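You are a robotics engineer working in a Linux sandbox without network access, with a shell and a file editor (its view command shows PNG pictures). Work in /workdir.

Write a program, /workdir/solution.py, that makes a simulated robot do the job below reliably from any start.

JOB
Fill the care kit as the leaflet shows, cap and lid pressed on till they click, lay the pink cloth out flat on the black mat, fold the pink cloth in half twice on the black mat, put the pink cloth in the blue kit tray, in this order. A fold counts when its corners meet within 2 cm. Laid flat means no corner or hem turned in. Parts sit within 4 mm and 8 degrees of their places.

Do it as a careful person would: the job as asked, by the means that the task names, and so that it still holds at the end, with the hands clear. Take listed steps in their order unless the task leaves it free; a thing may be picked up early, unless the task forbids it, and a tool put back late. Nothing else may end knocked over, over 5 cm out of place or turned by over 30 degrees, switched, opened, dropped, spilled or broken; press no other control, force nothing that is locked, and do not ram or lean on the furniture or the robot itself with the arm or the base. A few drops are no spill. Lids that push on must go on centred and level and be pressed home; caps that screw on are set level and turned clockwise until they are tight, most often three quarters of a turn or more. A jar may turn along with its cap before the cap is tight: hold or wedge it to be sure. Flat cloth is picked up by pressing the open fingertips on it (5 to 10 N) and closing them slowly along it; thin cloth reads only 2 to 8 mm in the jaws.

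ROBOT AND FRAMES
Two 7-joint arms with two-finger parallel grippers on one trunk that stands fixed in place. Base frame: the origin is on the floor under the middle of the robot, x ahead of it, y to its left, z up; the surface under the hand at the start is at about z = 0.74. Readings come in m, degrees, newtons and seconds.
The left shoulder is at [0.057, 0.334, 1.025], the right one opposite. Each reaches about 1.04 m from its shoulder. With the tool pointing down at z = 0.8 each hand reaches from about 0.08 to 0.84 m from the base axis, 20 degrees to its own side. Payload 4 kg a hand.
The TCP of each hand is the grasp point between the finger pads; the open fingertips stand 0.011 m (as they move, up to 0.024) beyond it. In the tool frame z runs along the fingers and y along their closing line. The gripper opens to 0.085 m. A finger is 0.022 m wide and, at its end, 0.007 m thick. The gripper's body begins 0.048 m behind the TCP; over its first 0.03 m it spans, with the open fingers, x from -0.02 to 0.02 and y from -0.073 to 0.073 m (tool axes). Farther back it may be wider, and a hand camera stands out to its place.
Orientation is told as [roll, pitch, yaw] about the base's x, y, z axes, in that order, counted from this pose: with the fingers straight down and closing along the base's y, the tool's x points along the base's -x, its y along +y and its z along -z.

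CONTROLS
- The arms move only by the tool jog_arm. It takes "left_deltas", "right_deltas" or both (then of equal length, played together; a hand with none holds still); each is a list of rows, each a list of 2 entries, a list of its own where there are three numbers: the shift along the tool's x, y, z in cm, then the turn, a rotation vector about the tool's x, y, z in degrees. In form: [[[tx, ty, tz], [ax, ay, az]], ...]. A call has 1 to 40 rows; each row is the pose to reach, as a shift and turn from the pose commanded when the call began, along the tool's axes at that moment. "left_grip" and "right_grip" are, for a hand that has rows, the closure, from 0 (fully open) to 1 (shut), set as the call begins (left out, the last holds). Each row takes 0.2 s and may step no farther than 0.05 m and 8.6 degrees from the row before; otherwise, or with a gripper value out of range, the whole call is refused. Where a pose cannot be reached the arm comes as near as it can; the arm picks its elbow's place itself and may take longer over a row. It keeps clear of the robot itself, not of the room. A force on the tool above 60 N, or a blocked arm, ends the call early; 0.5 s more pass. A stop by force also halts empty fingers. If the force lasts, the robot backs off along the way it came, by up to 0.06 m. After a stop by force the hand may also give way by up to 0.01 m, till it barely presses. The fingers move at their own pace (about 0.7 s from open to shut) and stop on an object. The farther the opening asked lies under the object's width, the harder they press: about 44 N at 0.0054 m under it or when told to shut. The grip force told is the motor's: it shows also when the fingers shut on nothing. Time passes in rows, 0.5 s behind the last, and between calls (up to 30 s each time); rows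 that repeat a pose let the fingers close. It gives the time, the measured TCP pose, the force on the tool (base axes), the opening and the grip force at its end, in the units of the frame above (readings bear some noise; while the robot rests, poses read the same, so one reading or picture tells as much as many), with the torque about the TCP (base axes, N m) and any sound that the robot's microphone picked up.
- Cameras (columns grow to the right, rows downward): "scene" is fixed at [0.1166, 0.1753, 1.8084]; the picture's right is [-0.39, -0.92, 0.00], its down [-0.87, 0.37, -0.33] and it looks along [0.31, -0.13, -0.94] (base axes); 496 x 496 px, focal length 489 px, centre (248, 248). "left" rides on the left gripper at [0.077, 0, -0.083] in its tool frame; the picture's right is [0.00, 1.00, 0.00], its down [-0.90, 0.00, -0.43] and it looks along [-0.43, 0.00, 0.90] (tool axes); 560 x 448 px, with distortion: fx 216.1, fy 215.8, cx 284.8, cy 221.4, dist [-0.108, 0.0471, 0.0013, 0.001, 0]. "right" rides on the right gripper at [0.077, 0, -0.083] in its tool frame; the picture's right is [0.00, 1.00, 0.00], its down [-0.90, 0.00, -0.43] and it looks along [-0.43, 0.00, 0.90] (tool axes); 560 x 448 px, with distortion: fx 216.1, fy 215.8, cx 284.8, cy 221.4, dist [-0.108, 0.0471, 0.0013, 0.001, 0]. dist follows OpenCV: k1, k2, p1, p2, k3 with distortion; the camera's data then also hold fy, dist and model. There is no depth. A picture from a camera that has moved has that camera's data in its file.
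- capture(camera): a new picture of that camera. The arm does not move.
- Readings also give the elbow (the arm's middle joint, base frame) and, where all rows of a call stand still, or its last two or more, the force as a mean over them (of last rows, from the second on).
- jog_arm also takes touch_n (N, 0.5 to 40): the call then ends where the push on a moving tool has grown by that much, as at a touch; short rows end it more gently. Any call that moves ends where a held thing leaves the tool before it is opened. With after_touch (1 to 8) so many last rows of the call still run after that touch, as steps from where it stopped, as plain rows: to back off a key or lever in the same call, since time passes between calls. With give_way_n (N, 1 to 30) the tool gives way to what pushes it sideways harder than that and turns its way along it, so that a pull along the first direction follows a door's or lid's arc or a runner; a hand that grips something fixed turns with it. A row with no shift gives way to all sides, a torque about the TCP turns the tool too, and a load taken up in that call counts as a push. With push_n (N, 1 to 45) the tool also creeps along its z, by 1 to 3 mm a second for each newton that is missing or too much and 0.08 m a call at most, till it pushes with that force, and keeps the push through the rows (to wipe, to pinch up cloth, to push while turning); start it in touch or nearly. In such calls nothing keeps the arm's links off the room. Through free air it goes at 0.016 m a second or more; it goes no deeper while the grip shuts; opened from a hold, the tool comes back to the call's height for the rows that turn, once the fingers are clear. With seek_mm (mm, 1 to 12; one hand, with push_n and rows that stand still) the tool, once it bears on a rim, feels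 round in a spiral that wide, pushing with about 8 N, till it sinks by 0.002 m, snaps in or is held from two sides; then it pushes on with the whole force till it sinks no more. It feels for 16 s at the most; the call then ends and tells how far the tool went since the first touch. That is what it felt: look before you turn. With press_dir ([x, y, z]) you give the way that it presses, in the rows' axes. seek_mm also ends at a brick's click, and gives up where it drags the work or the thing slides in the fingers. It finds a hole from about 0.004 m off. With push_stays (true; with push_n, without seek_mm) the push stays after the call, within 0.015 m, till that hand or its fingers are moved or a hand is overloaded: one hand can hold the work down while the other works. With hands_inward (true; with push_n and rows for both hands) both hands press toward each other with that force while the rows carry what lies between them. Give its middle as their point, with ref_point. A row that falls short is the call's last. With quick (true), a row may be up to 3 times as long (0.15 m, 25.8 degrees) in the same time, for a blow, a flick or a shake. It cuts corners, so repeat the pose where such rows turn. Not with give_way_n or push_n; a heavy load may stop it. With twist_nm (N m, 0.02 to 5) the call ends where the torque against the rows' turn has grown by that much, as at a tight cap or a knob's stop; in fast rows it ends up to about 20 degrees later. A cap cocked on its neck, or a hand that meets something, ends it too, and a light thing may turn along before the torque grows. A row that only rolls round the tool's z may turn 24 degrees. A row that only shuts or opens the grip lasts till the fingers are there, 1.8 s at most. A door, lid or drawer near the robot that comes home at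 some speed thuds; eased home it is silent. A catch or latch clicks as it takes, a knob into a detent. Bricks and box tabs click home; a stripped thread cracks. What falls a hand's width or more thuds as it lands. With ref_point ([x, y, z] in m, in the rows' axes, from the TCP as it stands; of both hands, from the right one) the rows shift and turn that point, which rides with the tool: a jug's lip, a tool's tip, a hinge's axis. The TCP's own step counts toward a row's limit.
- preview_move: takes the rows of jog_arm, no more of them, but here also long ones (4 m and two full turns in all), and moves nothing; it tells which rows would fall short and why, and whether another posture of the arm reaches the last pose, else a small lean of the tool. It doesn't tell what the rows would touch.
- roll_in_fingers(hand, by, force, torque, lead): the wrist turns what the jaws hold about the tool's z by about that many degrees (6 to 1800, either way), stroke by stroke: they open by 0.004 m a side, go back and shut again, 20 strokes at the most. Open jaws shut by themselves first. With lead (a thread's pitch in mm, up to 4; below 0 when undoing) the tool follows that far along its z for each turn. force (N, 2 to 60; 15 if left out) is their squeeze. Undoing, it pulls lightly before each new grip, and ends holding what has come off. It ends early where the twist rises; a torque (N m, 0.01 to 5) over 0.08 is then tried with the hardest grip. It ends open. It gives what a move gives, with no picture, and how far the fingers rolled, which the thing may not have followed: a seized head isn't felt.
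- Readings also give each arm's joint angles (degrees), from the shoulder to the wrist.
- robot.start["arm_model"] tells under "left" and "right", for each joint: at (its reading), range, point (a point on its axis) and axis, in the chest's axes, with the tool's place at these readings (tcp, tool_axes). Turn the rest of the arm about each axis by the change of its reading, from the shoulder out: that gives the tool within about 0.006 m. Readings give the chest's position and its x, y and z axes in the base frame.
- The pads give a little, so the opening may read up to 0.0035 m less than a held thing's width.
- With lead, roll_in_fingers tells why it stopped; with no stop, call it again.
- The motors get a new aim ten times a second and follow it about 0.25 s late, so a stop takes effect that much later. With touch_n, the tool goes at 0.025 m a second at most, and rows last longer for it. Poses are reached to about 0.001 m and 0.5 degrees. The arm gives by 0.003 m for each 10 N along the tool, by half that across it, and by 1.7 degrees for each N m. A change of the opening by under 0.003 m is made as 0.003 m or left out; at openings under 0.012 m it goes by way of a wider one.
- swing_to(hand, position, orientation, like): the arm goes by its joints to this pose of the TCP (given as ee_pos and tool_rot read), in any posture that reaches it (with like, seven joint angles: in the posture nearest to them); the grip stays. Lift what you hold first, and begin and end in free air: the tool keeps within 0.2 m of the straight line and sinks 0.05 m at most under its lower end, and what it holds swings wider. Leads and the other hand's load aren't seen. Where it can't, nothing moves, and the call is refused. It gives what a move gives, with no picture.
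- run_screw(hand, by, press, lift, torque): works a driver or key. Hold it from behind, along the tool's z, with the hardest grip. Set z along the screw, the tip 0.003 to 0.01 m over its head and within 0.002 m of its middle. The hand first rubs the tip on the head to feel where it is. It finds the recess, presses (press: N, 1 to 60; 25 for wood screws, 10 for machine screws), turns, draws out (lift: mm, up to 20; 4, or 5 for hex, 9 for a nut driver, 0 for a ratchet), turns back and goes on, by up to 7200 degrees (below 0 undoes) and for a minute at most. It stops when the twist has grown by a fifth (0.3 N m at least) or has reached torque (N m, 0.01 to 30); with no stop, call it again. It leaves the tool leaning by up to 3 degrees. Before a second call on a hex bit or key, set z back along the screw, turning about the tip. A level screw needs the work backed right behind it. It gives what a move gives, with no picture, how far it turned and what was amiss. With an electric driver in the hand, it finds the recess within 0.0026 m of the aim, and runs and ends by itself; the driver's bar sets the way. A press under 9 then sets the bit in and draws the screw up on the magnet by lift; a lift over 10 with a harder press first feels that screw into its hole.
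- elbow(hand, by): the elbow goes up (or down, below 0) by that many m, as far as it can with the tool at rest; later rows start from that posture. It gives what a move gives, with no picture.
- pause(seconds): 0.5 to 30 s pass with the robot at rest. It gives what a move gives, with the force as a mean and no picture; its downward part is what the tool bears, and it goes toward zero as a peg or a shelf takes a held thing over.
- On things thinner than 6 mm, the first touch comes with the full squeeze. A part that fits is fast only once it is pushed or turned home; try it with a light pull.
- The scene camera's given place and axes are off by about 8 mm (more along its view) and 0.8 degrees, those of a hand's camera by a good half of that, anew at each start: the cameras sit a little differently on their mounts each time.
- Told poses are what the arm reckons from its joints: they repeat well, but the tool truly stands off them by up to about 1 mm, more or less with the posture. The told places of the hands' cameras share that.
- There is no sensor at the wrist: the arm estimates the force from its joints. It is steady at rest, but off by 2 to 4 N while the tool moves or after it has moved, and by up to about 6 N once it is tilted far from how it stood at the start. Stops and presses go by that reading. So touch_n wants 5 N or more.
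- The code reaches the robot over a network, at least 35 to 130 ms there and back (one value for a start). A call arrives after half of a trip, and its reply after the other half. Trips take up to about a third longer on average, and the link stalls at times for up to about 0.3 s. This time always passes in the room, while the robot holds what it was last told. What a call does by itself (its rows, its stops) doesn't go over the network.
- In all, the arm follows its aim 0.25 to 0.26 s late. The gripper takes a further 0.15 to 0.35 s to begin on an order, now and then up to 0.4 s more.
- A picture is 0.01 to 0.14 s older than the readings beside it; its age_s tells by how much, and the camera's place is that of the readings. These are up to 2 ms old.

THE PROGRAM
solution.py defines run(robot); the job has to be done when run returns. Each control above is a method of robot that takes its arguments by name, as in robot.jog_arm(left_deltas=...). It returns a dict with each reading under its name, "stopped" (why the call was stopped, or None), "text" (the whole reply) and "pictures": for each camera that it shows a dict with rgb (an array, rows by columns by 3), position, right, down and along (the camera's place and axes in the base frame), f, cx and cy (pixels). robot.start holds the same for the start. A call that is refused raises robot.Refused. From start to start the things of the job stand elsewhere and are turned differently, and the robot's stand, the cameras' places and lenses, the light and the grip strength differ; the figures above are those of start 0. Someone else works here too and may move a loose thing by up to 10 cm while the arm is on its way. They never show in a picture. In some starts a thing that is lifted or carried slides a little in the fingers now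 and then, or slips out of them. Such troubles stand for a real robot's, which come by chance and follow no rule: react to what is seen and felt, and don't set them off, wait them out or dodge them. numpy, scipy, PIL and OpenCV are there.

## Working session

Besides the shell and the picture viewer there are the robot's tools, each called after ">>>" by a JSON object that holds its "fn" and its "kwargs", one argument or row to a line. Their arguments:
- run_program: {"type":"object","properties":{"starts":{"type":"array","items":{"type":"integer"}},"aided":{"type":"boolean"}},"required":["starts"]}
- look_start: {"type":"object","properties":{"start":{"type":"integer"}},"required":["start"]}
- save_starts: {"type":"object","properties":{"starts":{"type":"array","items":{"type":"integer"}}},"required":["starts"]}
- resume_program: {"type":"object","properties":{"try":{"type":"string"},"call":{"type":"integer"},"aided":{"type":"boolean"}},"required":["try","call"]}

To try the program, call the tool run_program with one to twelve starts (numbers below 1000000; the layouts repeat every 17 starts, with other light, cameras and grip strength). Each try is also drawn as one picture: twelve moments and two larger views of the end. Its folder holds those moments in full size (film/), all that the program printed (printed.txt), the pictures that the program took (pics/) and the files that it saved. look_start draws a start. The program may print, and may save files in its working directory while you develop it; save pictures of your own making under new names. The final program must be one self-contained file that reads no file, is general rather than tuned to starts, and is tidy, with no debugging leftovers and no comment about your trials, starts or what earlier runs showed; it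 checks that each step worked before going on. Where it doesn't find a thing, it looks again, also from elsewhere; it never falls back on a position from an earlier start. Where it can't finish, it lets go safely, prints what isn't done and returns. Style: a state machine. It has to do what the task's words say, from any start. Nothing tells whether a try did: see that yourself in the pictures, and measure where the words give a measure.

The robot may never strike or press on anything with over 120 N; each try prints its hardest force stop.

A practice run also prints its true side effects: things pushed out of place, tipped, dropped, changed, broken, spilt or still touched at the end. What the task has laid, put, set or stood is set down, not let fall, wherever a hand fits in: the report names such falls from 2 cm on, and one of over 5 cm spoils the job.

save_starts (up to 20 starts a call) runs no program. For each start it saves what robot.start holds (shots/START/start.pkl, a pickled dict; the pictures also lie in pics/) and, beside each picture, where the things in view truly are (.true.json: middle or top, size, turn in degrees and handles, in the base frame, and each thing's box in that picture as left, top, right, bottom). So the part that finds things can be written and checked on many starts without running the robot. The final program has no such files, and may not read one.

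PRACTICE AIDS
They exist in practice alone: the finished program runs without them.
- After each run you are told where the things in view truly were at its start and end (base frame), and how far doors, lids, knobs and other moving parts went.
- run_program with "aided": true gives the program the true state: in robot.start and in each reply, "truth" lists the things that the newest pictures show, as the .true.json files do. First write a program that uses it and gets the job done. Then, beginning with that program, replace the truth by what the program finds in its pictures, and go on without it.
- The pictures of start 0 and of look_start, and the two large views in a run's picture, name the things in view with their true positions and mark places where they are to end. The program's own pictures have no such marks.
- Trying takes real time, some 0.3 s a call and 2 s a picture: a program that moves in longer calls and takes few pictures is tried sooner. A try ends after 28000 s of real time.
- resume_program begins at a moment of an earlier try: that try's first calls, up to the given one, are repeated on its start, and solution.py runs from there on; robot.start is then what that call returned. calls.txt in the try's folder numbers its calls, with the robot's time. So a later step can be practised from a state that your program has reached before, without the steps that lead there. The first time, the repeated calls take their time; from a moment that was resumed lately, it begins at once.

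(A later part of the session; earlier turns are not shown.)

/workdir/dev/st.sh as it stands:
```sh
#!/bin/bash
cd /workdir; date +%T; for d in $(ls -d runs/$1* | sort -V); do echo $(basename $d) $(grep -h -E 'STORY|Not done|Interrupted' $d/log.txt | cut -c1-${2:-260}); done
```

```bash
cd /workdir && wc -l solution.py && cat dev/e40.py | head -150
```

```text
1931 solution.py
CAP = 270
_inspect0 = ClothJob.inspect
def _inspect(self):
    global CAP
    only_flat = abs(self.mat.origin[1] - 0.18) < 0.01
    if only_flat: CAP = 560
    folds = self.folds
    if folds: CAP = 520
    state = _inspect0(self)
    if only_flat and self.steps_done: return None
    if folds and not self.folds: _note('REJECTED'); return None
    return state
ClothJob.inspect = _inspect
_trace(ClothMoves, 'shake_out', lambda s, o, h: SPY.story.append('FLIP'))
V0 = [(20, 128), (73, 112), (154, 70), (248, 20), (280, 6)]
VARIANTS = dict(
    v0=(V0, 0.015), shal=([(10, 135), (160, 100), (260, 15), (280, 6)], 0.015),
    jerk=([(0, 140), (120, 18), (140, 8)], 0.02), mid=([(0, 140), (70, 70), (200, 65), (262, 15), (280, 6)], 0.02),
    tail=([(0, 140), (35, 100), (165, 95), (262, 15), (280, 6)], 0.02), fast=(V0, 0.048),
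    rev=(V0, 0.02), back=([(60, 140), (30, 100), (120, 95), (170, 70), (255, 18), (280, 6)], 0.02))
_trail0 = ClothMoves.trail
def _trail(self, end, onward, run, wipe):
    if self.folds != 2: return _trail0(self, end, onward, run, wipe)
    poses = dict(self.hands.pose); start = (poses['left'].tip + poses['right'].tip) / 2
    def station(middle, height, share=1.0):
        turn = share * wrap(2 * (bearing(poses['left'].tip - poses['right'].tip) - bearing(onward) - 90)) / -2
        return {hand: fingertips_on(at(middle + spin(turn) @ (pose.tip - start) * 0.995, TABLE + height), pose.heading + turn, pose.pitch, 0, 0) for hand, pose in poses.items()}
    first = end - onward * run
    S = lambda x, h: station(first + onward * x / 1000, h / 1000)
    order = [int(np.argmax(SPY.flat @ [1, -1, 0]))] + list(np.argsort(-SPY.flat @ [2, -1, 0])[1:])
    def report(tag, sign=1):
        C = SPY.C()[order]; d = (C - C[0])[1:]
        print('LAND', tag, _i(norm(C[:, None] - C).max()), str(_i(d[:, :2] * [1, sign])).replace(' ', ''), 'z', str(_i(C[:, 2] - TABLE)).replace(' ', ''), 'w', [_r(self.hands.opening(h)) for h in poses])
    names = list(VARIANTS); k = int(self.hands.reading['time_s'] * 10) % len(names); names = names[k:] + names[:k]
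    self.carry([station(start, 0.165, 0), S(0, 165)], 0.02); report('hang')
    for n, name in enumerate(names + ['shal']):
        way, step = VARIANTS[name]
        if name == 'rev':
            self.carry([S(280, 165)], 0.03); way = [(280 - x, h) for x, h in way]
        elif name == 'back': self.carry([S(60, 165)], 0.03)
        elif n and names[n - 1] != 'rev': self.carry([S(0, 165)], 0.03)
        self.carry([S(x, h) for x, h in way], step); report(name if n < len(names) else 'last', -1 if name == 'rev' else 1)
        if name == 'jerk':
            self.hands.play({h: [reaching(h, p)] * 3 for h, p in S(275, 8).items()}, quick=True); report('jerk2')
        if n == len(names) or not self.holding(*poses): break
        self.carry([S(30 if name == 'rev' else 250, 100), S(0 if name == 'rev' else 200, 165)], 0.03)
    self.let_go(*poses, wipe=onward * wipe)
ClothMoves.trail = _trail
```

>>> {"fn": "run_program", "kwargs": {
  "starts": [119,121,122,123,127,128,130,133,139,140,144,145],
  "aided": true
}}

```text
start 119: the program ran to its end; ended at 275 s after 135 calls; force stops 0; side effects: none; picture: runs/094_start119/film.png
truly, at the start (base frame, m): blue mist bottle middle [0.601, -0.232, 0.784], turned 94.0 degrees; red dust blower middle [0.495, -0.209, 0.784], turned -121.0 degrees; silver polish tin middle [0.441, -0.307, 0.755], turned -40.0 degrees; brown dropper bottle middle [0.391, -0.384, 0.774], turned 151.0 degrees; green swab tube middle [0.347, -0.295, 0.773], turned 128.0 degrees; yellow port brush middle [0.363, -0.202, 0.77], turned -70.0 degrees; orange pump cap middle [0.425, -0.206, 0.754], turned 145.0 degrees; purple tin lid middle [0.556, -0.295, 0.745], turned -92.0 degrees; pink cloth middle [0.764, 0.414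, 0.763], its own corners [[0.812, 0.325, 0.758], [0.776, 0.428, 0.74], [0.773, 0.481, 0.758], [0.72, 0.356, 0.741]], 22% lying open; black mat top [0.482, 0.28, 0.74], turned -90.0 degrees; kit case top [0.522, -0.06, 0.744], turned -90.0 degrees; blue kit tray middle [0.475, -0.06, 0.752], turned -90.0 degrees; care kit leaflet middle [0.767, 0.064, 0.873], turned -81.0 degrees; pocketed middle frame middle [0.497, -0.475, 0.756], turned -90.0 degrees
truly, at the end (base frame, m): blue mist bottle middle [0.601, -0.232, 0.784], turned 94.0 degrees; red dust blower middle [0.495, -0.209, 0.784], turned -121.0 degrees; silver polish tin middle [0.441, -0.307, 0.755], turned -40.0 degrees; brown dropper bottle middle [0.391, -0.384, 0.774], turned 151.0 degrees; green swab tube middle [0.347, -0.295, 0.773], turned 128.0 degrees; yellow port brush middle [0.363, -0.202, 0.77], turned -70.0 degrees; orange pump cap middle [0.425, -0.206, 0.754], turned 145.0 degrees; purple tin lid middle [0.556, -0.295, 0.745], turned -92.0 degrees; pink cloth middle [0.478, 0.389, 0.749], its own corners [[0.504, 0.393, 0.75], [0.66, 0.432, 0.745], [0.383, 0.534, 0.741], [0.357, 0.277, 0.754]], 64% lying open; black mat top [0.482, 0.28, 0.74], turned -90.0 degrees; kit case top [0.522, -0.06, 0.744], turned -90.0 degrees; pocketed middle frame middle [0.497, -0.475, 0.756], turned -90.0 degrees; wide parts rest middle [0.497, -0.525, 0.746], turned -90.0 degrees; copper backed screen middle [0.497, -0.575, 0.754], turned -90.0 degrees; black loudspeaker middle [0.455, -0.661, 0.756], turned -90.0 degrees; care kit leaflet middle [0.767, 0.064, 0.873], turned -81.0 degrees

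start 121: the program ran to its end; ended at 426 s after 203 calls; force stops 0; side effects: none; picture: runs/094_start121/film.png
truly, at the start (base frame, m): blue mist bottle middle [0.28, -0.267, 0.784], turned -163.0 degrees; red dust blower middle [0.71, -0.289, 0.784], turned 144.0 degrees; silver polish tin middle [0.548, -0.338, 0.755], turned -1.0 degrees; brown dropper bottle middle [0.396, -0.37, 0.774], turned 179.0 degrees; green swab tube middle [0.798, -0.334, 0.773], turned 42.0 degrees; yellow port brush middle [0.572, -0.26, 0.77], turned -81.0 degrees; orange pump cap middle [0.325, -0.25, 0.754], turned 180.0 degrees; purple tin lid middle [0.44, -0.256, 0.745], turned -171.0 degrees; pink cloth middle [0.828, 0.313, 0.758], its own corners [[0.852, 0.198, 0.759], [0.85, 0.307, 0.741], [0.872, 0.452, 0.741], [0.739, 0.273, 0.741]], 33% lying open; black mat top [0.482, 0.23, 0.74], turned -90.0 degrees; kit case top [0.522, -0.11, 0.744], turned -90.0 degrees; blue kit tray middle [0.475, -0.11, 0.752], turned -90.0 degrees; pocketed middle frame middle [0.497, -0.525, 0.756], turned -90.0 degrees; care kit leaflet middle [0.796, -0.019, 0.873], turned -93.0 degrees
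truly, at the end (base frame, m): blue mist bottle middle [0.28, -0.267, 0.784], turned -163.0 degrees; red dust blower middle [0.71, -0.289, 0.784], turned 144.0 degrees; silver polish tin middle [0.548, -0.338, 0.755], turned -1.0 degrees; brown dropper bottle middle [0.396, -0.37, 0.774], turned 179.0 degrees; green swab tube middle [0.798, -0.334, 0.773], turned 42.0 degrees; yellow port brush middle [0.572, -0.26, 0.77], turned -81.0 degrees; orange pump cap middle [0.325, -0.25, 0.754], turned 180.0 degrees; purple tin lid middle [0.44, -0.256, 0.745], turned -171.0 degrees; pink cloth middle [0.511, 0.092, 0.744], its own corners [[0.425, 0.14, 0.742], [0.427, 0.142, 0.742], [0.426, 0.134, 0.743], [0.426, 0.14, 0.741]], 26% lying open; black mat top [0.482, 0.23, 0.74], turned -90.0 degrees; kit case top [0.522, -0.11, 0.744], turned -90.0 degrees; blue kit tray middle [0.475, -0.11, 0.752], turned -90.0 degrees

start 122: the program ran to its end; ended at 396 s after 186 calls; force stops 1, the hardest at 60 N; side effects: none; picture: runs/094_start122/film.png
truly, at the start (base frame, m): blue mist bottle middle [0.835, -0.209, 0.784], turned 68.0 degrees; red dust blower middle [0.511, -0.242, 0.784], turned 96.0 degrees; silver polish tin middle [0.466, -0.376, 0.755], turned 104.0 degrees; brown dropper bottle middle [0.673, -0.3, 0.774], turned -28.0 degrees; green swab tube middle [0.73, -0.399, 0.773], turned 77.0 degrees; yellow port brush middle [0.748, -0.28, 0.77], turned -160.0 degrees; orange pump cap middle [0.724, -0.223, 0.754], turned -98.0 degrees; purple tin lid middle [0.425, -0.245, 0.745], turned 171.0 degrees; pink cloth middle [0.874, 0.356, 0.759], its own corners [[0.921, 0.249, 0.772], [0.9, 0.357, 0.741], [0.894, 0.495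, 0.741], [0.794, 0.322, 0.741]], 32% lying open; black mat top [0.582, 0.28, 0.74], turned -90.0 degrees; kit case top [0.622, -0.06, 0.744], turned -90.0 degrees; blue kit tray middle [0.575, -0.06, 0.752], turned -90.0 degrees; pocketed middle frame middle [0.597, -0.475, 0.756], turned -90.0 degrees; wide parts rest middle [0.597, -0.525, 0.746], turned -90.0 degrees
truly, at the end (base frame, m): blue mist bottle middle [0.835, -0.209, 0.784], turned 68.0 degrees; red dust blower middle [0.511, -0.242, 0.784], turned 96.0 degrees; silver polish tin middle [0.466, -0.376, 0.755], turned 104.0 degrees; brown dropper bottle middle [0.673, -0.3, 0.774], turned -28.0 degrees; green swab tube middle [0.73, -0.399, 0.773], turned 77.0 degrees; yellow port brush middle [0.748, -0.28, 0.77], turned -160.0 degrees; orange pump cap middle [0.724, -0.223, 0.754], turned -98.0 degrees; purple tin lid middle [0.425, -0.245, 0.745], turned 171.0 degrees; pink cloth middle [0.612, -0.058, 0.748], its own corners [[0.539, 0.009, 0.745], [0.539, 0.01, 0.746], [0.538, 0.004, 0.747], [0.542, 0.002, 0.745]], 26% lying open; black mat top [0.582, 0.28, 0.74], turned -90.0 degrees; kit case top [0.622, -0.06, 0.744], turned -90.0 degrees; pocketed middle frame middle [0.597, -0.475, 0.756], turned -90.0 degrees; wide parts rest middle [0.597, -0.525, 0.746], turned -90.0 degrees; copper backed screen middle [0.597, -0.575, 0.754], turned -90.0 degrees; black loudspeaker middle [0.555, -0.661, 0.756], turned -90.0 degrees

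start 123: the program ran to its end; ended at 192 s after 88 calls; force stops 0; side effects: none; picture: runs/094_start123/film.png
truly, at the start (base frame, m): blue mist bottle middle [0.667, -0.325, 0.784], turned 26.0 degrees; red dust blower middle [0.36, -0.464, 0.784], turned -122.0 degrees; silver polish tin middle [0.509, -0.419, 0.755], turned -106.0 degrees; brown dropper bottle middle [0.722, -0.363, 0.774], turned 138.0 degrees; green swab tube middle [0.343, -0.313, 0.773], turned 98.0 degrees; yellow port brush middle [0.407, -0.317, 0.77], turned -125.0 degrees; orange pump cap middle [0.391, -0.373, 0.754], turned 13.0 degrees; purple tin lid middle [0.433, -0.427, 0.745], turned 180.0 degrees; pink cloth middle [0.724, 0.288, 0.76], its own corners [[0.809, 0.225, 0.753], [0.75, 0.307, 0.741], [0.715, 0.411, 0.741], [0.663, 0.206, 0.741]], 31% lying open; black mat top [0.432, 0.18, 0.74], turned -90.0 degrees; kit case top [0.472, -0.16, 0.744], turned -90.0 degrees; care kit leaflet middle [0.756, -0.023, 0.873], turned -92.0 degrees; blue kit tray middle [0.425, -0.16, 0.752], turned -90.0 degrees; pocketed middle frame middle [0.447, -0.575, 0.756], turned -90.0 degrees
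truly, at the end (base frame, m): blue mist bottle middle [0.667, -0.325, 0.784], turned 26.0 degrees; red dust blower middle [0.36, -0.464, 0.784], turned -122.0 degrees; silver polish tin middle [0.509, -0.419, 0.755], turned -106.0 degrees; brown dropper bottle middle [0.722, -0.363, 0.774], turned 138.0 degrees; green swab tube middle [0.343, -0.313, 0.773], turned 98.0 degrees; yellow port brush middle [0.407, -0.317, 0.77], turned -125.0 degrees; orange pump cap middle [0.391, -0.373, 0.754], turned 13.0 degrees; purple tin lid middle [0.433, -0.427, 0.745], turned 180.0 degrees; pink cloth middle [0.468, 0.22, 0.741], its own corners [[0.612, 0.067, 0.741], [0.621, 0.365, 0.743], [0.325, 0.37, 0.741], [0.32, 0.079, 0.741]], 99% lying open; black mat top [0.432, 0.18, 0.74], turned -90.0 degrees; kit case top [0.472, -0.16, 0.744], turned -90.0 degrees; pocketed middle frame middle [0.447, -0.575, 0.756], turned -90.0 degrees; wide parts rest middle [0.447, -0.625, 0.746], turned -90.0 degrees; blue kit tray middle [0.425, -0.16, 0.752], turned -90.0 degrees; copper backed screen middle [0.447, -0.675, 0.754], turned -90.0 degrees

start 127: the program ran to its end; ended at 348 s after 164 calls; force stops 3, the hardest at 61 N; side effects: none; picture: runs/094_start127/film.png
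truly, at the start (base frame, m): blue mist bottle middle [0.402, -0.414, 0.784], turned -170.0 degrees; red dust blower middle [0.828, -0.475, 0.784], turned -179.0 degrees; silver polish tin middle [0.51, -0.429, 0.755], turned 70.0 degrees; brown dropper bottle middle [0.594, -0.489, 0.774], turned 94.0 degrees; green swab tube middle [0.481, -0.512, 0.773], turned 101.0 degrees; yellow port brush middle [0.425, -0.539, 0.77], turned 131.0 degrees; orange pump cap middle [0.721, -0.572, 0.754], turned -76.0 degrees; purple tin lid middle [0.676, -0.473, 0.745], turned -156.0 degrees; pink cloth middle [0.903, 0.204, 0.759], its own corners [[0.99, 0.128, 0.76], [0.929, 0.21, 0.743], [0.917, 0.307, 0.762], [0.836, 0.125, 0.741]], 28% lying open; black mat top [0.582, 0.08, 0.74], turned -90.0 degrees; kit case top [0.622, -0.26, 0.744], turned -90.0 degrees; blue kit tray middle [0.575, -0.26, 0.752], turned -90.0 degrees; pocketed middle frame middle [0.597, -0.675, 0.756], turned -90.0 degrees
truly, at the end (base frame, m): blue mist bottle middle [0.402, -0.414, 0.784], turned -170.0 degrees; red dust blower middle [0.828, -0.475, 0.784], turned -179.0 degrees; silver polish tin middle [0.51, -0.429, 0.755], turned 70.0 degrees; brown dropper bottle middle [0.594, -0.489, 0.774], turned 94.0 degrees; green swab tube middle [0.481, -0.512, 0.773], turned 101.0 degrees; yellow port brush middle [0.425, -0.539, 0.77], turned 131.0 degrees; orange pump cap middle [0.721, -0.572, 0.754], turned -76.0 degrees; purple tin lid middle [0.676, -0.473, 0.745], turned -156.0 degrees; pink cloth middle [0.578, 0.164, 0.753], its own corners [[0.51, 0.098, 0.741], [0.508, 0.114, 0.744], [0.511, 0.115, 0.747], [0.517, 0.124, 0.747]], 16% lying open; black mat top [0.582, 0.08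, 0.74], turned -90.0 degrees; kit case top [0.622, -0.26, 0.744], turned -90.0 degrees; blue kit tray middle [0.575, -0.26, 0.752], turned -90.0 degrees

start 128: the program ran to its end; ended at 446 s after 209 calls; force stops 0; side effects: none; picture: runs/094_start128/film.png
truly, at the start (base frame, m): blue mist bottle middle [0.585, -0.327, 0.784], turned 130.0 degrees; red dust blower middle [0.419, -0.335, 0.784], turned -43.0 degrees; silver polish tin middle [0.44, -0.427, 0.755], turned 16.0 degrees; brown dropper bottle middle [0.717, -0.26, 0.774], turned 108.0 degrees; green swab tube middle [0.771, -0.406, 0.773], turned -158.0 degrees; yellow port brush middle [0.55, -0.416, 0.77], turned 82.0 degrees; orange pump cap middle [0.81, -0.336, 0.754], turned 162.0 degrees; purple tin lid middle [0.52, -0.267, 0.745], turned -160.0 degrees; pink cloth middle [0.948, 0.308, 0.758], its own corners [[0.966, 0.176, 0.742], [0.976, 0.306, 0.741], [0.993, 0.433, 0.741], [0.859, 0.274, 0.741]], 34% lying open; black mat top [0.582, 0.23, 0.74], turned -90.0 degrees; kit case top [0.622, -0.11, 0.744], turned -90.0 degrees; blue kit tray middle [0.575, -0.11, 0.752], turned -90.0 degrees; pocketed middle frame middle [0.597, -0.525, 0.756], turned -90.0 degrees
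truly, at the end (base frame, m): blue mist bottle middle [0.585, -0.327, 0.784], turned 130.0 degrees; red dust blower middle [0.419, -0.335, 0.784], turned -43.0 degrees; silver polish tin middle [0.44, -0.427, 0.755], turned 16.0 degrees; brown dropper bottle middle [0.717, -0.26, 0.774], turned 108.0 degrees; green swab tube middle [0.771, -0.406, 0.773], turned -158.0 degrees; yellow port brush middle [0.55, -0.416, 0.77], turned 82.0 degrees; orange pump cap middle [0.81, -0.336, 0.754], turned 162.0 degrees; purple tin lid middle [0.52, -0.267, 0.745], turned -160.0 degrees; pink cloth middle [0.622, -0.115, 0.747], its own corners [[0.555, -0.045, 0.745], [0.548, -0.047, 0.746], [0.552, -0.045, 0.746], [0.558, -0.048, 0.744]], 27% lying open; black mat top [0.582, 0.23, 0.74], turned -90.0 degrees; kit case top [0.622, -0.11, 0.744], turned -90.0 degrees; pocketed middle frame middle [0.597, -0.525, 0.756], turned -90.0 degrees; wide parts rest middle [0.597, -0.575, 0.746], turned -90.0 degrees; copper backed screen middle [0.597, -0.625, 0.754], turned -90.0 degrees; blue kit tray middle [0.575, -0.11, 0.752], turned -90.0 degrees

start 130: the program ran to its end; ended at 491 s after 235 calls; force stops 0; side effects: none; picture: runs/094_start130/film.png
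truly, at the start (base frame, m): blue mist bottle middle [0.368, -0.262, 0.784], turned -133.0 degrees; red dust blower middle [0.824, -0.315, 0.784], turned 137.0 degrees; silver polish tin middle [0.478, -0.392, 0.755], turned -115.0 degrees; brown dropper bottle middle [0.466, -0.25, 0.774], turned -156.0 degrees; green swab tube middle [0.539, -0.226, 0.773], turned 137.0 degrees; yellow port brush middle [0.374, -0.356, 0.77], turned 154.0 degrees; orange pump cap middle [0.637, -0.395, 0.754], turned 55.0 degrees; purple tin lid middle [0.616, -0.252, 0.745], turned -87.0 degrees; pink cloth middle [0.857, 0.332, 0.757], its own corners [[0.945, 0.227, 0.744], [0.908, 0.349, 0.743], [0.922, 0.438, 0.741], [0.73, 0.319, 0.741]], 37% lying open; black mat top [0.532, 0.28, 0.74], turned -90.0 degrees; kit case top [0.572, -0.06, 0.744], turned -90.0 degrees; blue kit tray middle [0.525, -0.06, 0.752], turned -90.0 degrees; pocketed middle frame middle [0.547, -0.475, 0.756], turned -90.0 degrees; wide parts rest middle [0.547, -0.525, 0.746], turned -90.0 degrees; care kit leaflet middle [0.862, 0.058, 0.873], turned -82.0 degrees; copper backed screen middle [0.547, -0.575, 0.754], turned -90.0 degrees
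truly, at the end (base frame, m): blue mist bottle middle [0.368, -0.262, 0.784], turned -133.0 degrees; red dust blower middle [0.824, -0.315, 0.784], turned 137.0 degrees; silver polish tin middle [0.478, -0.392, 0.755], turned -115.0 degrees; brown dropper bottle middle [0.466, -0.25, 0.774], turned -156.0 degrees; green swab tube middle [0.539, -0.226, 0.773], turned 137.0 degrees; yellow port brush middle [0.374, -0.356, 0.77], turned 154.0 degrees; orange pump cap middle [0.637, -0.395, 0.754], turned 55.0 degrees; purple tin lid middle [0.616, -0.252, 0.745], turned -87.0 degrees; pink cloth middle [0.577, -0.055, 0.749], its own corners [[0.505, 0.024, 0.745], [0.516, 0.029, 0.745], [0.505, 0.002, 0.747], [0.517, 0.004, 0.745]], 27% lying open; black mat top [0.532, 0.28, 0.74], turned -90.0 degrees; kit case top [0.572, -0.06, 0.744], turned -90.0 degrees; blue kit tray middle [0.525, -0.06, 0.752], turned -90.0 degrees; pocketed middle frame middle [0.547, -0.475, 0.756], turned -90.0 degrees; wide parts rest middle [0.547, -0.525, 0.746], turned -90.0 degrees; copper backed screen middle [0.547, -0.575, 0.754], turned -90.0 degrees; black loudspeaker middle [0.505, -0.661, 0.756], turned -90.0 degrees

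start 133: the program ran to its end; ended at 115 s after 51 calls; force stops 0; side effects: none; picture: runs/094_start133/film.png
truly, at the start (base frame, m): blue mist bottle middle [0.682, -0.325, 0.784], turned 4.0 degrees; red dust blower middle [0.571, -0.319, 0.784], turned 42.0 degrees; silver polish tin middle [0.614, -0.424, 0.755], turned -5.0 degrees; brown dropper bottle middle [0.572, -0.49, 0.774], turned 89.0 degrees; green swab tube middle [0.541, -0.399, 0.773], turned 40.0 degrees; yellow port brush middle [0.475, -0.515, 0.77], turned 105.0 degrees; orange pump cap middle [0.438, -0.439, 0.754], turned 153.0 degrees; purple tin lid middle [0.426, -0.372, 0.745], turned 134.0 degrees; pink cloth middle [0.916, 0.277, 0.759], its own corners [[0.993, 0.191, 0.764], [0.948, 0.277, 0.741], [0.926, 0.433, 0.762], [0.872, 0.24, 0.741]], 34% lying open; black mat top [0.582, 0.18, 0.74], turned -90.0 degrees; kit case top [0.622, -0.16, 0.744], turned -90.0 degrees; blue kit tray middle [0.575, -0.16, 0.752], turned -90.0 degrees; pocketed middle frame middle [0.597, -0.575, 0.756], turned -90.0 degrees; wide parts rest middle [0.597, -0.625, 0.746], turned -90.0 degrees; copper backed screen middle [0.597, -0.675, 0.754], turned -90.0 degrees
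truly, at the end (base frame, m): blue mist bottle middle [0.682, -0.325, 0.784], turned 4.0 degrees; red dust blower middle [0.571, -0.319, 0.784], turned 42.0 degrees; silver polish tin middle [0.614, -0.424, 0.755], turned -5.0 degrees; brown dropper bottle middle [0.572, -0.49, 0.774], turned 89.0 degrees; green swab tube middle [0.541, -0.399, 0.773], turned 40.0 degrees; yellow port brush middle [0.475, -0.515, 0.77], turned 105.0 degrees; orange pump cap middle [0.438, -0.439, 0.754], turned 153.0 degrees; purple tin lid middle [0.426, -0.372, 0.745], turned 134.0 degrees; pink cloth middle [0.574, 0.214, 0.741], its own corners [[0.724, 0.072, 0.741], [0.72, 0.364, 0.746], [0.427, 0.359, 0.741], [0.427, 0.063, 0.741]], 100% lying open; black mat top [0.582, 0.18, 0.74], turned -90.0 degrees; kit case top [0.622, -0.16, 0.744], turned -90.0 degrees; pocketed middle frame middle [0.597, -0.575, 0.756], turned -90.0 degrees; blue kit tray middle [0.575, -0.16, 0.752], turned -90.0 degrees; wide parts rest middle [0.597, -0.625, 0.746], turned -90.0 degrees; copper backed screen middle [0.597, -0.675, 0.754], turned -90.0 degrees

start 139: the program ran to its end; ended at 293 s after 143 calls; force stops 0; side effects: none; picture: runs/094_start139/film.png
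truly, at the start (base frame, m): blue mist bottle middle [0.835, -0.209, 0.784], turned 68.0 degrees; red dust blower middle [0.511, -0.242, 0.784], turned 96.0 degrees; silver polish tin middle [0.466, -0.376, 0.755], turned 104.0 degrees; brown dropper bottle middle [0.673, -0.3, 0.774], turned -28.0 degrees; green swab tube middle [0.73, -0.399, 0.773], turned 77.0 degrees; yellow port brush middle [0.748, -0.28, 0.77], turned -160.0 degrees; orange pump cap middle [0.724, -0.223, 0.754], turned -98.0 degrees; purple tin lid middle [0.425, -0.245, 0.745], turned 171.0 degrees; pink cloth middle [0.874, 0.356, 0.759], its own corners [[0.921, 0.249, 0.772], [0.9, 0.357, 0.741], [0.894, 0.495, 0.741], [0.794, 0.322, 0.741]], 32% lying open; black mat top [0.582, 0.28, 0.74], turned -90.0 degrees; kit case top [0.622, -0.06, 0.744], turned -90.0 degrees; blue kit tray middle [0.575, -0.06, 0.752], turned -90.0 degrees; black loudspeaker middle [0.555, -0.661, 0.756], turned -90.0 degrees; copper backed screen middle [0.597, -0.575, 0.754], turned -90.0 degrees; wide parts rest middle [0.597, -0.525, 0.746], turned -90.0 degrees; pocketed middle frame middle [0.597, -0.475, 0.756], turned -90.0 degrees
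truly, at the end (base frame, m): blue mist bottle middle [0.835, -0.209, 0.784], turned 68.0 degrees; red dust blower middle [0.511, -0.242, 0.784], turned 96.0 degrees; silver polish tin middle [0.466, -0.376, 0.755], turned 104.0 degrees; brown dropper bottle middle [0.673, -0.3, 0.774], turned -28.0 degrees; green swab tube middle [0.73, -0.399, 0.773], turned 77.0 degrees; yellow port brush middle [0.748, -0.28, 0.77], turned -160.0 degrees; orange pump cap middle [0.724, -0.223, 0.754], turned -98.0 degrees; purple tin lid middle [0.425, -0.245, 0.745], turned 171.0 degrees; pink cloth middle [0.57, 0.24, 0.742], its own corners [[0.481, 0.084, 0.741], [0.447, 0.375, 0.741], [0.704, 0.394, 0.741], [0.7, 0.127, 0.746]], 86% lying open; black mat top [0.582, 0.28, 0.74], turned -90.0 degrees; kit case top [0.622, -0.06, 0.744], turned -90.0 degrees; care kit leaflet middle [0.931, 0.066, 0.873], turned -87.0 degrees; pocketed middle frame middle [0.597, -0.475, 0.756], turned -90.0 degrees; wide parts rest middle [0.597, -0.525, 0.746], turned -90.0 degrees; copper backed screen middle [0.597, -0.575, 0.754], turned -90.0 degrees; black loudspeaker middle [0.555, -0.661, 0.756], turned -90.0 degrees

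start 140: the program ran to its end; ended at 178 s after 81 calls; force stops 0; side effects: none; picture: runs/094_start140/film.png
truly, at the start (base frame, m): blue mist bottle middle [0.667, -0.325, 0.784], turned 26.0 degrees; red dust blower middle [0.36, -0.464, 0.784], turned -122.0 degrees; silver polish tin middle [0.509, -0.419, 0.755], turned -106.0 degrees; brown dropper bottle middle [0.722, -0.363, 0.774], turned 138.0 degrees; green swab tube middle [0.343, -0.313, 0.773], turned 98.0 degrees; yellow port brush middle [0.407, -0.317, 0.77], turned -125.0 degrees; orange pump cap middle [0.391, -0.373, 0.754], turned 13.0 degrees; purple tin lid middle [0.433, -0.427, 0.745], turned 180.0 degrees; pink cloth middle [0.724, 0.288, 0.76], its own corners [[0.809, 0.225, 0.753], [0.75, 0.307, 0.741], [0.715, 0.411, 0.741], [0.663, 0.206, 0.741]], 31% lying open; black mat top [0.432, 0.18, 0.74], turned -90.0 degrees; kit case top [0.472, -0.16, 0.744], turned -90.0 degrees; blue kit tray middle [0.425, -0.16, 0.752], turned -90.0 degrees; care kit leaflet middle [0.756, -0.023, 0.873], turned -92.0 degrees; pocketed middle frame middle [0.447, -0.575, 0.756], turned -90.0 degrees
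truly, at the end (base frame, m): blue mist bottle middle [0.667, -0.325, 0.784], turned 26.0 degrees; red dust blower middle [0.36, -0.464, 0.784], turned -122.0 degrees; silver polish tin middle [0.509, -0.419, 0.755], turned -106.0 degrees; brown dropper bottle middle [0.722, -0.363, 0.774], turned 138.0 degrees; green swab tube middle [0.343, -0.313, 0.773], turned 98.0 degrees; yellow port brush middle [0.407, -0.317, 0.77], turned -125.0 degrees; orange pump cap middle [0.391, -0.373, 0.754], turned 13.0 degrees; purple tin lid middle [0.433, -0.427, 0.745], turned 180.0 degrees; pink cloth middle [0.443, 0.159, 0.742], its own corners [[0.611, 0.032, 0.743], [0.566, 0.324, 0.743], [0.275, 0.284, 0.741], [0.319, 0.001, 0.746]], 98% lying open; black mat top [0.432, 0.18, 0.74], turned -90.0 degrees; kit case top [0.472, -0.16, 0.744], turned -90.0 degrees; pocketed middle frame middle [0.447, -0.575, 0.756], turned -90.0 degrees; wide parts rest middle [0.447, -0.625, 0.746], turned -90.0 degrees; blue kit tray middle [0.425, -0.16, 0.752], turned -90.0 degrees; copper backed screen middle [0.447, -0.675, 0.754], turned -90.0 degrees

start 144: the program ran to its end; ended at 553 s after 279 calls; force stops 0; side effects: none; picture: runs/094_start144/film.png
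truly, at the start (base frame, m): blue mist bottle middle [0.402, -0.414, 0.784], turned -170.0 degrees; red dust blower middle [0.828, -0.475, 0.784], turned -179.0 degrees; silver polish tin middle [0.51, -0.429, 0.755], turned 70.0 degrees; brown dropper bottle middle [0.594, -0.489, 0.774], turned 94.0 degrees; green swab tube middle [0.481, -0.512, 0.773], turned 101.0 degrees; yellow port brush middle [0.425, -0.539, 0.77], turned 131.0 degrees; orange pump cap middle [0.721, -0.572, 0.754], turned -76.0 degrees; purple tin lid middle [0.676, -0.473, 0.745], turned -156.0 degrees; pink cloth middle [0.903, 0.204, 0.759], its own corners [[0.99, 0.128, 0.76], [0.929, 0.21, 0.743], [0.917, 0.307, 0.762], [0.836, 0.125, 0.741]], 28% lying open; black mat top [0.582, 0.08, 0.74], turned -90.0 degrees; kit case top [0.622, -0.26, 0.744], turned -90.0 degrees; pocketed middle frame middle [0.597, -0.675, 0.756], turned -90.0 degrees; wide parts rest middle [0.597, -0.725, 0.746], turned -90.0 degrees; copper backed screen middle [0.597, -0.775, 0.754], turned -90.0 degrees; blue kit tray middle [0.575, -0.26, 0.752], turned -90.0 degrees; black loudspeaker middle [0.555, -0.861, 0.756], turned -90.0 degrees
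truly, at the end (base frame, m): blue mist bottle middle [0.402, -0.414, 0.784], turned -170.0 degrees; red dust blower middle [0.828, -0.475, 0.784], turned -179.0 degrees; silver polish tin middle [0.51, -0.429, 0.755], turned 70.0 degrees; brown dropper bottle middle [0.594, -0.489, 0.774], turned 94.0 degrees; green swab tube middle [0.481, -0.512, 0.773], turned 101.0 degrees; yellow port brush middle [0.425, -0.539, 0.77], turned 131.0 degrees; orange pump cap middle [0.721, -0.572, 0.754], turned -76.0 degrees; purple tin lid middle [0.676, -0.473, 0.745], turned -156.0 degrees; pink cloth middle [0.625, -0.261, 0.75], its own corners [[0.633, -0.165, 0.747], [0.539, -0.213, 0.745], [0.537, -0.202, 0.745], [0.565, -0.191, 0.748]], 28% lying open; black mat top [0.582, 0.08, 0.74], turned -90.0 degrees; kit case top [0.622, -0.26, 0.744], turned -90.0 degrees; blue kit tray middle [0.575, -0.26, 0.752], turned -90.0 degrees; care kit leaflet middle [0.93, -0.197, 0.873], turned -84.0 degrees

start 145: the program ran to its end; ended at 272 s after 131 calls; force stops 0; side effects: none; picture: runs/094_start145/film.png
truly, at the start (base frame, m): blue mist bottle middle [0.585, -0.327, 0.784], turned 130.0 degrees; red dust blower middle [0.419, -0.335, 0.784], turned -43.0 degrees; silver polish tin middle [0.44, -0.427, 0.755], turned 16.0 degrees; brown dropper bottle middle [0.717, -0.26, 0.774], turned 108.0 degrees; green swab tube middle [0.771, -0.406, 0.773], turned -159.0 degrees; yellow port brush middle [0.55, -0.416, 0.77], turned 82.0 degrees; orange pump cap middle [0.81, -0.336, 0.754], turned 162.0 degrees; purple tin lid middle [0.52, -0.267, 0.745], turned -160.0 degrees; pink cloth middle [0.948, 0.307, 0.758], its own corners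 [[0.966, 0.176, 0.742], [0.976, 0.306, 0.741], [0.993, 0.433, 0.741], [0.859, 0.274, 0.741]], 34% lying open; black mat top [0.582, 0.23, 0.74], turned -90.0 degrees; kit case top [0.622, -0.11, 0.744], turned -90.0 degrees; blue kit tray middle [0.575, -0.11, 0.752], turned -90.0 degrees; pocketed middle frame middle [0.597, -0.525, 0.756], turned -90.0 degrees; wide parts rest middle [0.597, -0.575, 0.746], turned -90.0 degrees; copper backed screen middle [0.597, -0.625, 0.754], turned -90.0 degrees; care kit leaflet middle [0.874, -0.051, 0.873], turned -93.0 degrees
truly, at the end (base frame, m): blue mist bottle middle [0.585, -0.327, 0.784], turned 130.0 degrees; red dust blower middle [0.419, -0.335, 0.784], turned -43.0 degrees; silver polish tin middle [0.44, -0.427, 0.755], turned 16.0 degrees; brown dropper bottle middle [0.717, -0.26, 0.774], turned 108.0 degrees; green swab tube middle [0.771, -0.406, 0.773], turned -159.0 degrees; yellow port brush middle [0.55, -0.416, 0.77], turned 82.0 degrees; orange pump cap middle [0.81, -0.336, 0.754], turned 162.0 degrees; purple tin lid middle [0.52, -0.267, 0.745], turned -160.0 degrees; pink cloth middle [0.611, 0.201, 0.742], its own corners [[0.495, 0.041, 0.749], [0.781, 0.086, 0.745], [0.726, 0.375, 0.741], [0.485, 0.31, 0.749]], 95% lying open; black mat top [0.582, 0.23, 0.74], turned -90.0 degrees; kit case top [0.622, -0.11, 0.744], turned -90.0 degrees; care kit leaflet middle [0.874, -0.051, 0.873], turned -93.0 degrees; blue kit tray middle [0.575, -0.11, 0.752], turned -90.0 degrees; pocketed middle frame middle [0.597, -0.525, 0.756], turned -90.0 degrees; wide parts rest middle [0.597, -0.575, 0.746], turned -90.0 degrees; copper backed screen middle [0.597, -0.625, 0.754], turned -90.0 degrees
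```

```bash
cd /workdir && dev/st.sh 094 420; for d in runs/094_*; do echo $d; grep -h "LAND" $d/log.txt | cut -c1-110; done
```

```text
13:33:51
094_start119 Not done: CAP STORY 23 D 38 D 57 D S 80 S 81 S 82 S 82 U 67 S 75 C 74 U 63 S C 75 U
094_start121 Interrupted: stopped in row 10 (right hand): the held thing left the tool; the commanded pose is now the measured one Not done: there is no room for the fingers at the fold STORY 32 D 75 S 89 S 89 S 95 S 96 S 95 I 97 Q 98 P2.0/2.0 J2.0/2.4 49 T-B[-1,-2][-2,-2] h0 h-1 P2.0/3.6 R4.8 J2.0/2.8 23 all3 [2,1][1,0][1,-2] F0.0 J0.0 23 all3 [2,1][0,0][0,-1] F1.3 24 all8 [2,2][1,0][1,-6]
094_start122 STORY 31 D 30 D 62 S 91 S 96 S 96 C 96 I 97 P2.5/2.5 J2.5/2.5 49 T-B[-1,-2][1,-1] h-1 h-5 h-1 P2.0/3.5 R2.7 J2.0/2.7 24 all8 [2,1][3,-7][1,-1] F4.0 J2.0 24 all9 [0,1][3,-7][-1,-5]
094_start123 STORY 28 D 35 D 62 S 86 S 85 S 95 S 95 S 96 I 98
094_start127 Interrupted: stopped in row 7 (right hand): the force on the tool passed its limit at 61 N (the readings are from after the stop); the commanded pose is now the measured one Interrupted: stopped in row 10 (left hand): the force on the tool passed its limit at 60 N (the readings are from after the stop); the commanded pose is now the measured one Interrupted: the hand fell short Interrupted: stopped in row 4 (right hand): the force on the tool passed its limit at 60 N (the readings are from after the stop); the commanded pose is now the measured one STORY 26 D 69 S 88 S 92 S 97 S 96 S 95 I 99 C 97 C 99 P2.2/2.2 J2.2/2.2 50 T-B[-3,-2][1,0] h0 h-4 h1 P7.0/4.1 R4.8 15 all28 [-2,16][7,26][1,17] REJECTED
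094_start128 STORY 33 D 63 S 71 S 90 S 96 S I 98 C 97 Q 98 C 96 Q 99 P2.4/2.4 J2.4/2.4 49 T-B[-1,2][5,6] h-1 h-2 h0 P1.9/4.3 R3.6 J1.9/3.2 25 all34 [-9,-1][19,-21][-1,2] F2.9 J2.9 24 all10 [-7,-2][3,-3][-3,0]
094_start130 Not done: the cloth came out of its folds in the tray STORY 27 D 75 S S 89 S 94 S 95 S 95 I 95 S 95 S 95 I 98 P2.0/2.4 J2.0/2.4 49 T-B[-3,-9][19,-7] h0 h0 P1.5/0.3 J37.6/38.4 46 T-B[0,-4][31,-17] h-3 h-0 P2.0/3.6 R2.7 J2.0/2.4 25 all29 [12,11][13,-18][9,4] F1.5 J1.5 26 all29 [11,5][12,-20][0,-22]
094_start133 STORY 34 D 71 S 98 C 98
094_start139 Not done: CAP STORY 31 D 69 S 93 S 95 S 95 S 96 I 96 S 96 C 96 I 96 S 97 C 97 I 97 S 98 P2.1/2.3 J2.1/2.3 FLIP
094_start140 STORY 28 D 62 S 71 S 76 S 68 S 85 S 98 C 98 C 96
094_start144 Not done: the cloth came out of its folds in the tray STORY 26 D 71 S 95 S 96 S 97 C 97 P2.0/2.0 J2.0/2.0 49 T-B[-1,-6][2,-2] h-2 h-5 h-4 h-3 h-2 h-1 P2.0/2.3 R2.0 DROPPED J38.3/37.6 43 T-B[1,-6][-7,22] X 46 T-B[1,-6][-3,-7] h-2 h-2 h-2 h-2 h-1 h-1 P4.0/2.3 R2.3 DROPPED J37.6/38.0 42 T-B[3,0][-1,16] X 46 T-B[3,31][-1,16] h-2 h-1 P2.3/2.3 R3.3 J2.6/3.3 24 all98 [-71,-62][-72,-31][-94,-28] MOVED J36.0 24 all98 [-71,-62][-72,-31][-94,-28] F2.0 J2.0 26 all106 [-94,-48][-68,
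094_start145 Not done: CAP STORY 33 D 62 S 67 S S 95 S 93 C S C 89 U 81 S
runs/094_start119
runs/094_start121
LAND hang 16 [[0,0],[2,-7],[6,8]] z [30,28,35,36] w [2.0, 4.8]
LAND mid 8 [[1,4],[0,-4],[3,-1]] z [1,1,1,3] w [2.0, 5.2]
LAND tail 8 [[0,3],[-1,-5],[-1,-3]] z [1,1,1,4] w [2.0, 4.8]
LAND fast 6 [[5,2],[2,-3],[4,-2]] z [2,2,1,3] w [2.0, 3.2]
LAND rev 13 [[13,-2],[5,1],[6,-11]] z [1,1,2,1] w [2.0, 3.2]
LAND back 6 [[2,3],[1,-3],[3,-1]] z [2,2,1,3] w [2.0, 2.8]
LAND v0 5 [[0,0],[3,0],[1,-3]] z [2,3,1,4] w [2.0, 2.8]
LAND shal 4 [[-1,-1],[1,-1],[-1,-4]] z [2,2,1,3] w [2.0, 2.8]
LAND jerk 10 [[-4,5],[3,4],[-6,1]] z [1,1,1,2] w [2.0, 2.8]
LAND jerk2 7 [[-3,5],[2,4],[-4,0]] z [1,1,1,3] w [2.0, 2.8]
LAND last 4 [[2,1],[1,0],[0,-2]] z [2,2,1,3] w [2.0, 2.8]
runs/094_start122
LAND hang 34 [[-2,-1],[6,-16],[-6,16]] z [29,32,36,39] w [2.0, 2.7]
LAND mid 10 [[3,6],[5,-4],[-2,2]] z [2,2,1,2] w [2.0, 4.0]
LAND tail 10 [[1,1],[2,-9],[-1,0]] z [1,2,1,2] w [2.0, 3.2]
LAND fast 10 [[3,2],[4,-8],[1,1]] z [1,2,1,2] w [2.0, 3.2]
LAND rev 15 [[5,-3],[10,2],[1,-10]] z [2,1,4,1] w [2.0, 2.7]
LAND back 11 [[2,4],[4,-7],[5,2]] z [1,1,1,2] w [2.0, 3.2]
LAND v0 11 [[5,4],[3,-7],[8,2]] z [1,2,1,3] w [2.0, 3.2]
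LAND shal 12 [[5,3],[2,-9],[7,-1]] z [1,2,1,3] w [2.0, 3.2]
LAND jerk 21 [[7,8],[17,-11],[8,6]] z [1,1,0,2] w [2.0, 2.5]
LAND jerk2 16 [[5,1],[16,-2],[3,-2]] z [2,2,1,3] w [2.0, 2.7]
LAND last 9 [[3,0],[3,-8],[4,-5]] z [1,2,1,4] w [2.0, 2.7]
runs/094_start123
runs/094_start127
LAND hang 19 [[1,0],[7,-12],[4,6]] z [33,31,42,37] w [2.2, 4.8]
LAND tail 12 [[-4,2],[3,-8],[-2,-1]] z [1,2,1,4] w [3.0, 5.6]
LAND fast 12 [[2,1],[11,-4],[3,0]] z [2,2,1,3] w [1.9, 4.1]
runs/094_start128
LAND hang 37 [[-10,-2],[7,-32],[-7,1]] z [35,37,47,38] w [1.9, 3.6]
LAND shal 17 [[-14,3],[2,-2],[-7,3]] z [1,1,1,3] w [1.9, 3.6]
LAND jerk 16 [[-5,1],[9,-6],[0,2]] z [1,2,1,3] w [1.9, 3.6]
LAND jerk2 13 [[-4,0],[8,-5],[2,1]] z [1,2,1,3] w [1.9, 3.6]
LAND mid 31 [[-3,-1],[22,-20],[3,-3]] z [1,1,0,3] w [1.9, 3.6]
LAND tail 33 [[-5,-1],[22,-20],[3,-2]] z [1,1,0,3] w [1.9, 3.6]
LAND fast 32 [[-6,0],[21,-18],[4,-1]] z [1,1,0,3] w [1.9, 3.2]
LAND rev 30 [[0,-4],[22,-13],[7,-7]] z [2,2,18,1] w [1.9, 3.2]
LAND back 31 [[-2,1],[19,-22],[5,1]] z [1,1,0,3] w [1.9, 3.2]
LAND v0 33 [[-7,-1],[20,-20],[2,2]] z [1,1,0,2] w [1.9, 3.2]
LAND last 34 [[-9,-1],[18,-21],[2,1]] z [1,1,0,2] w [1.9, 3.2]
runs/094_start130
LAND hang 67 [[26,10],[11,-21],[17,46]] z [48,39,65,60] w [2.0, 2.7]
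LAND rev 24 [[23,7],[21,5],[13,-8]] z [1,1,2,1] w [2.0, 3.2]
LAND back 24 [[19,14],[22,-8],[17,8]] z [1,1,1,2] w [2.0, 2.4]
LAND v0 23 [[18,13],[19,-10],[15,7]] z [1,1,1,2] w [2.0, 2.4]
LAND shal 24 [[16,12],[15,-12],[13,5]] z [2,1,1,2] w [2.0, 2.4]
LAND jerk 57 [[23,44],[19,-13],[22,41]] z [1,1,1,1] w [2.0, 2.7]
LAND jerk2 49 [[22,44],[19,-2],[21,40]] z [1,1,1,1] w [2.0, 2.4]
LAND mid 25 [[15,12],[15,-13],[11,4]] z [2,2,1,3] w [2.0, 2.4]
LAND tail 25 [[15,12],[15,-13],[11,3]] z [2,2,1,3] w [2.0, 2.4]
LAND fast 24 [[16,12],[15,-12],[11,4]] z [2,2,1,3] w [2.0, 2.4]
LAND last 23 [[12,11],[15,-12],[9,3]] z [2,1,1,2] w [2.0, 2.4]
runs/094_start133
runs/094_start139
runs/094_start140
runs/094_start144
LAND hang 86 [[-68,4],[-61,-7],[-59,14]] z [20,73,59,53] w [2.3, 3.3]
LAND jerk 81 [[-71,-39],[-48,-51],[-69,-21]] z [1,1,1,1] w [2.3, 3.3]
LAND jerk2 83 [[-73,-39],[-49,-49],[-72,-22]] z [1,1,1,1] w [2.3, 3.3]
LAND mid 98 [[-67,-36],[15,-70],[-67,-17]] z [1,1,12,1] w [2.3, 3.3]
LAND tail 100 [[-91,-39],[-36,-31],[-91,-19]] z [12,1,10,1] w [2.3, 3.3]
LAND fast 88 [[-62,-62],[-15,-67],[-84,-27]] z [4,1,10,1] w [2.6, 3.3]
LAND rev 98 [[-57,-79],[-36,-34],[-67,-49]] z [1,14,1,6] w [4.0, 3.3]
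LAND back 102 [[-78,-62],[-69,-30],[-99,-26]] z [3,1,1,1] w [2.6, 3.3]
LAND v0 98 [[-73,-62],[-67,-30],[-94,-27]] z [2,1,1,1] w [2.6, 3.3]
LAND shal 99 [[-74,-62],[-73,-31],[-95,-26]] z [3,1,1,1] w [2.6, 3.3]
LAND last 99 [[-73,-61],[-74,-31],[-95,-27]] z [5,0,1,1] w [2.6, 3.3]
runs/094_start145
```

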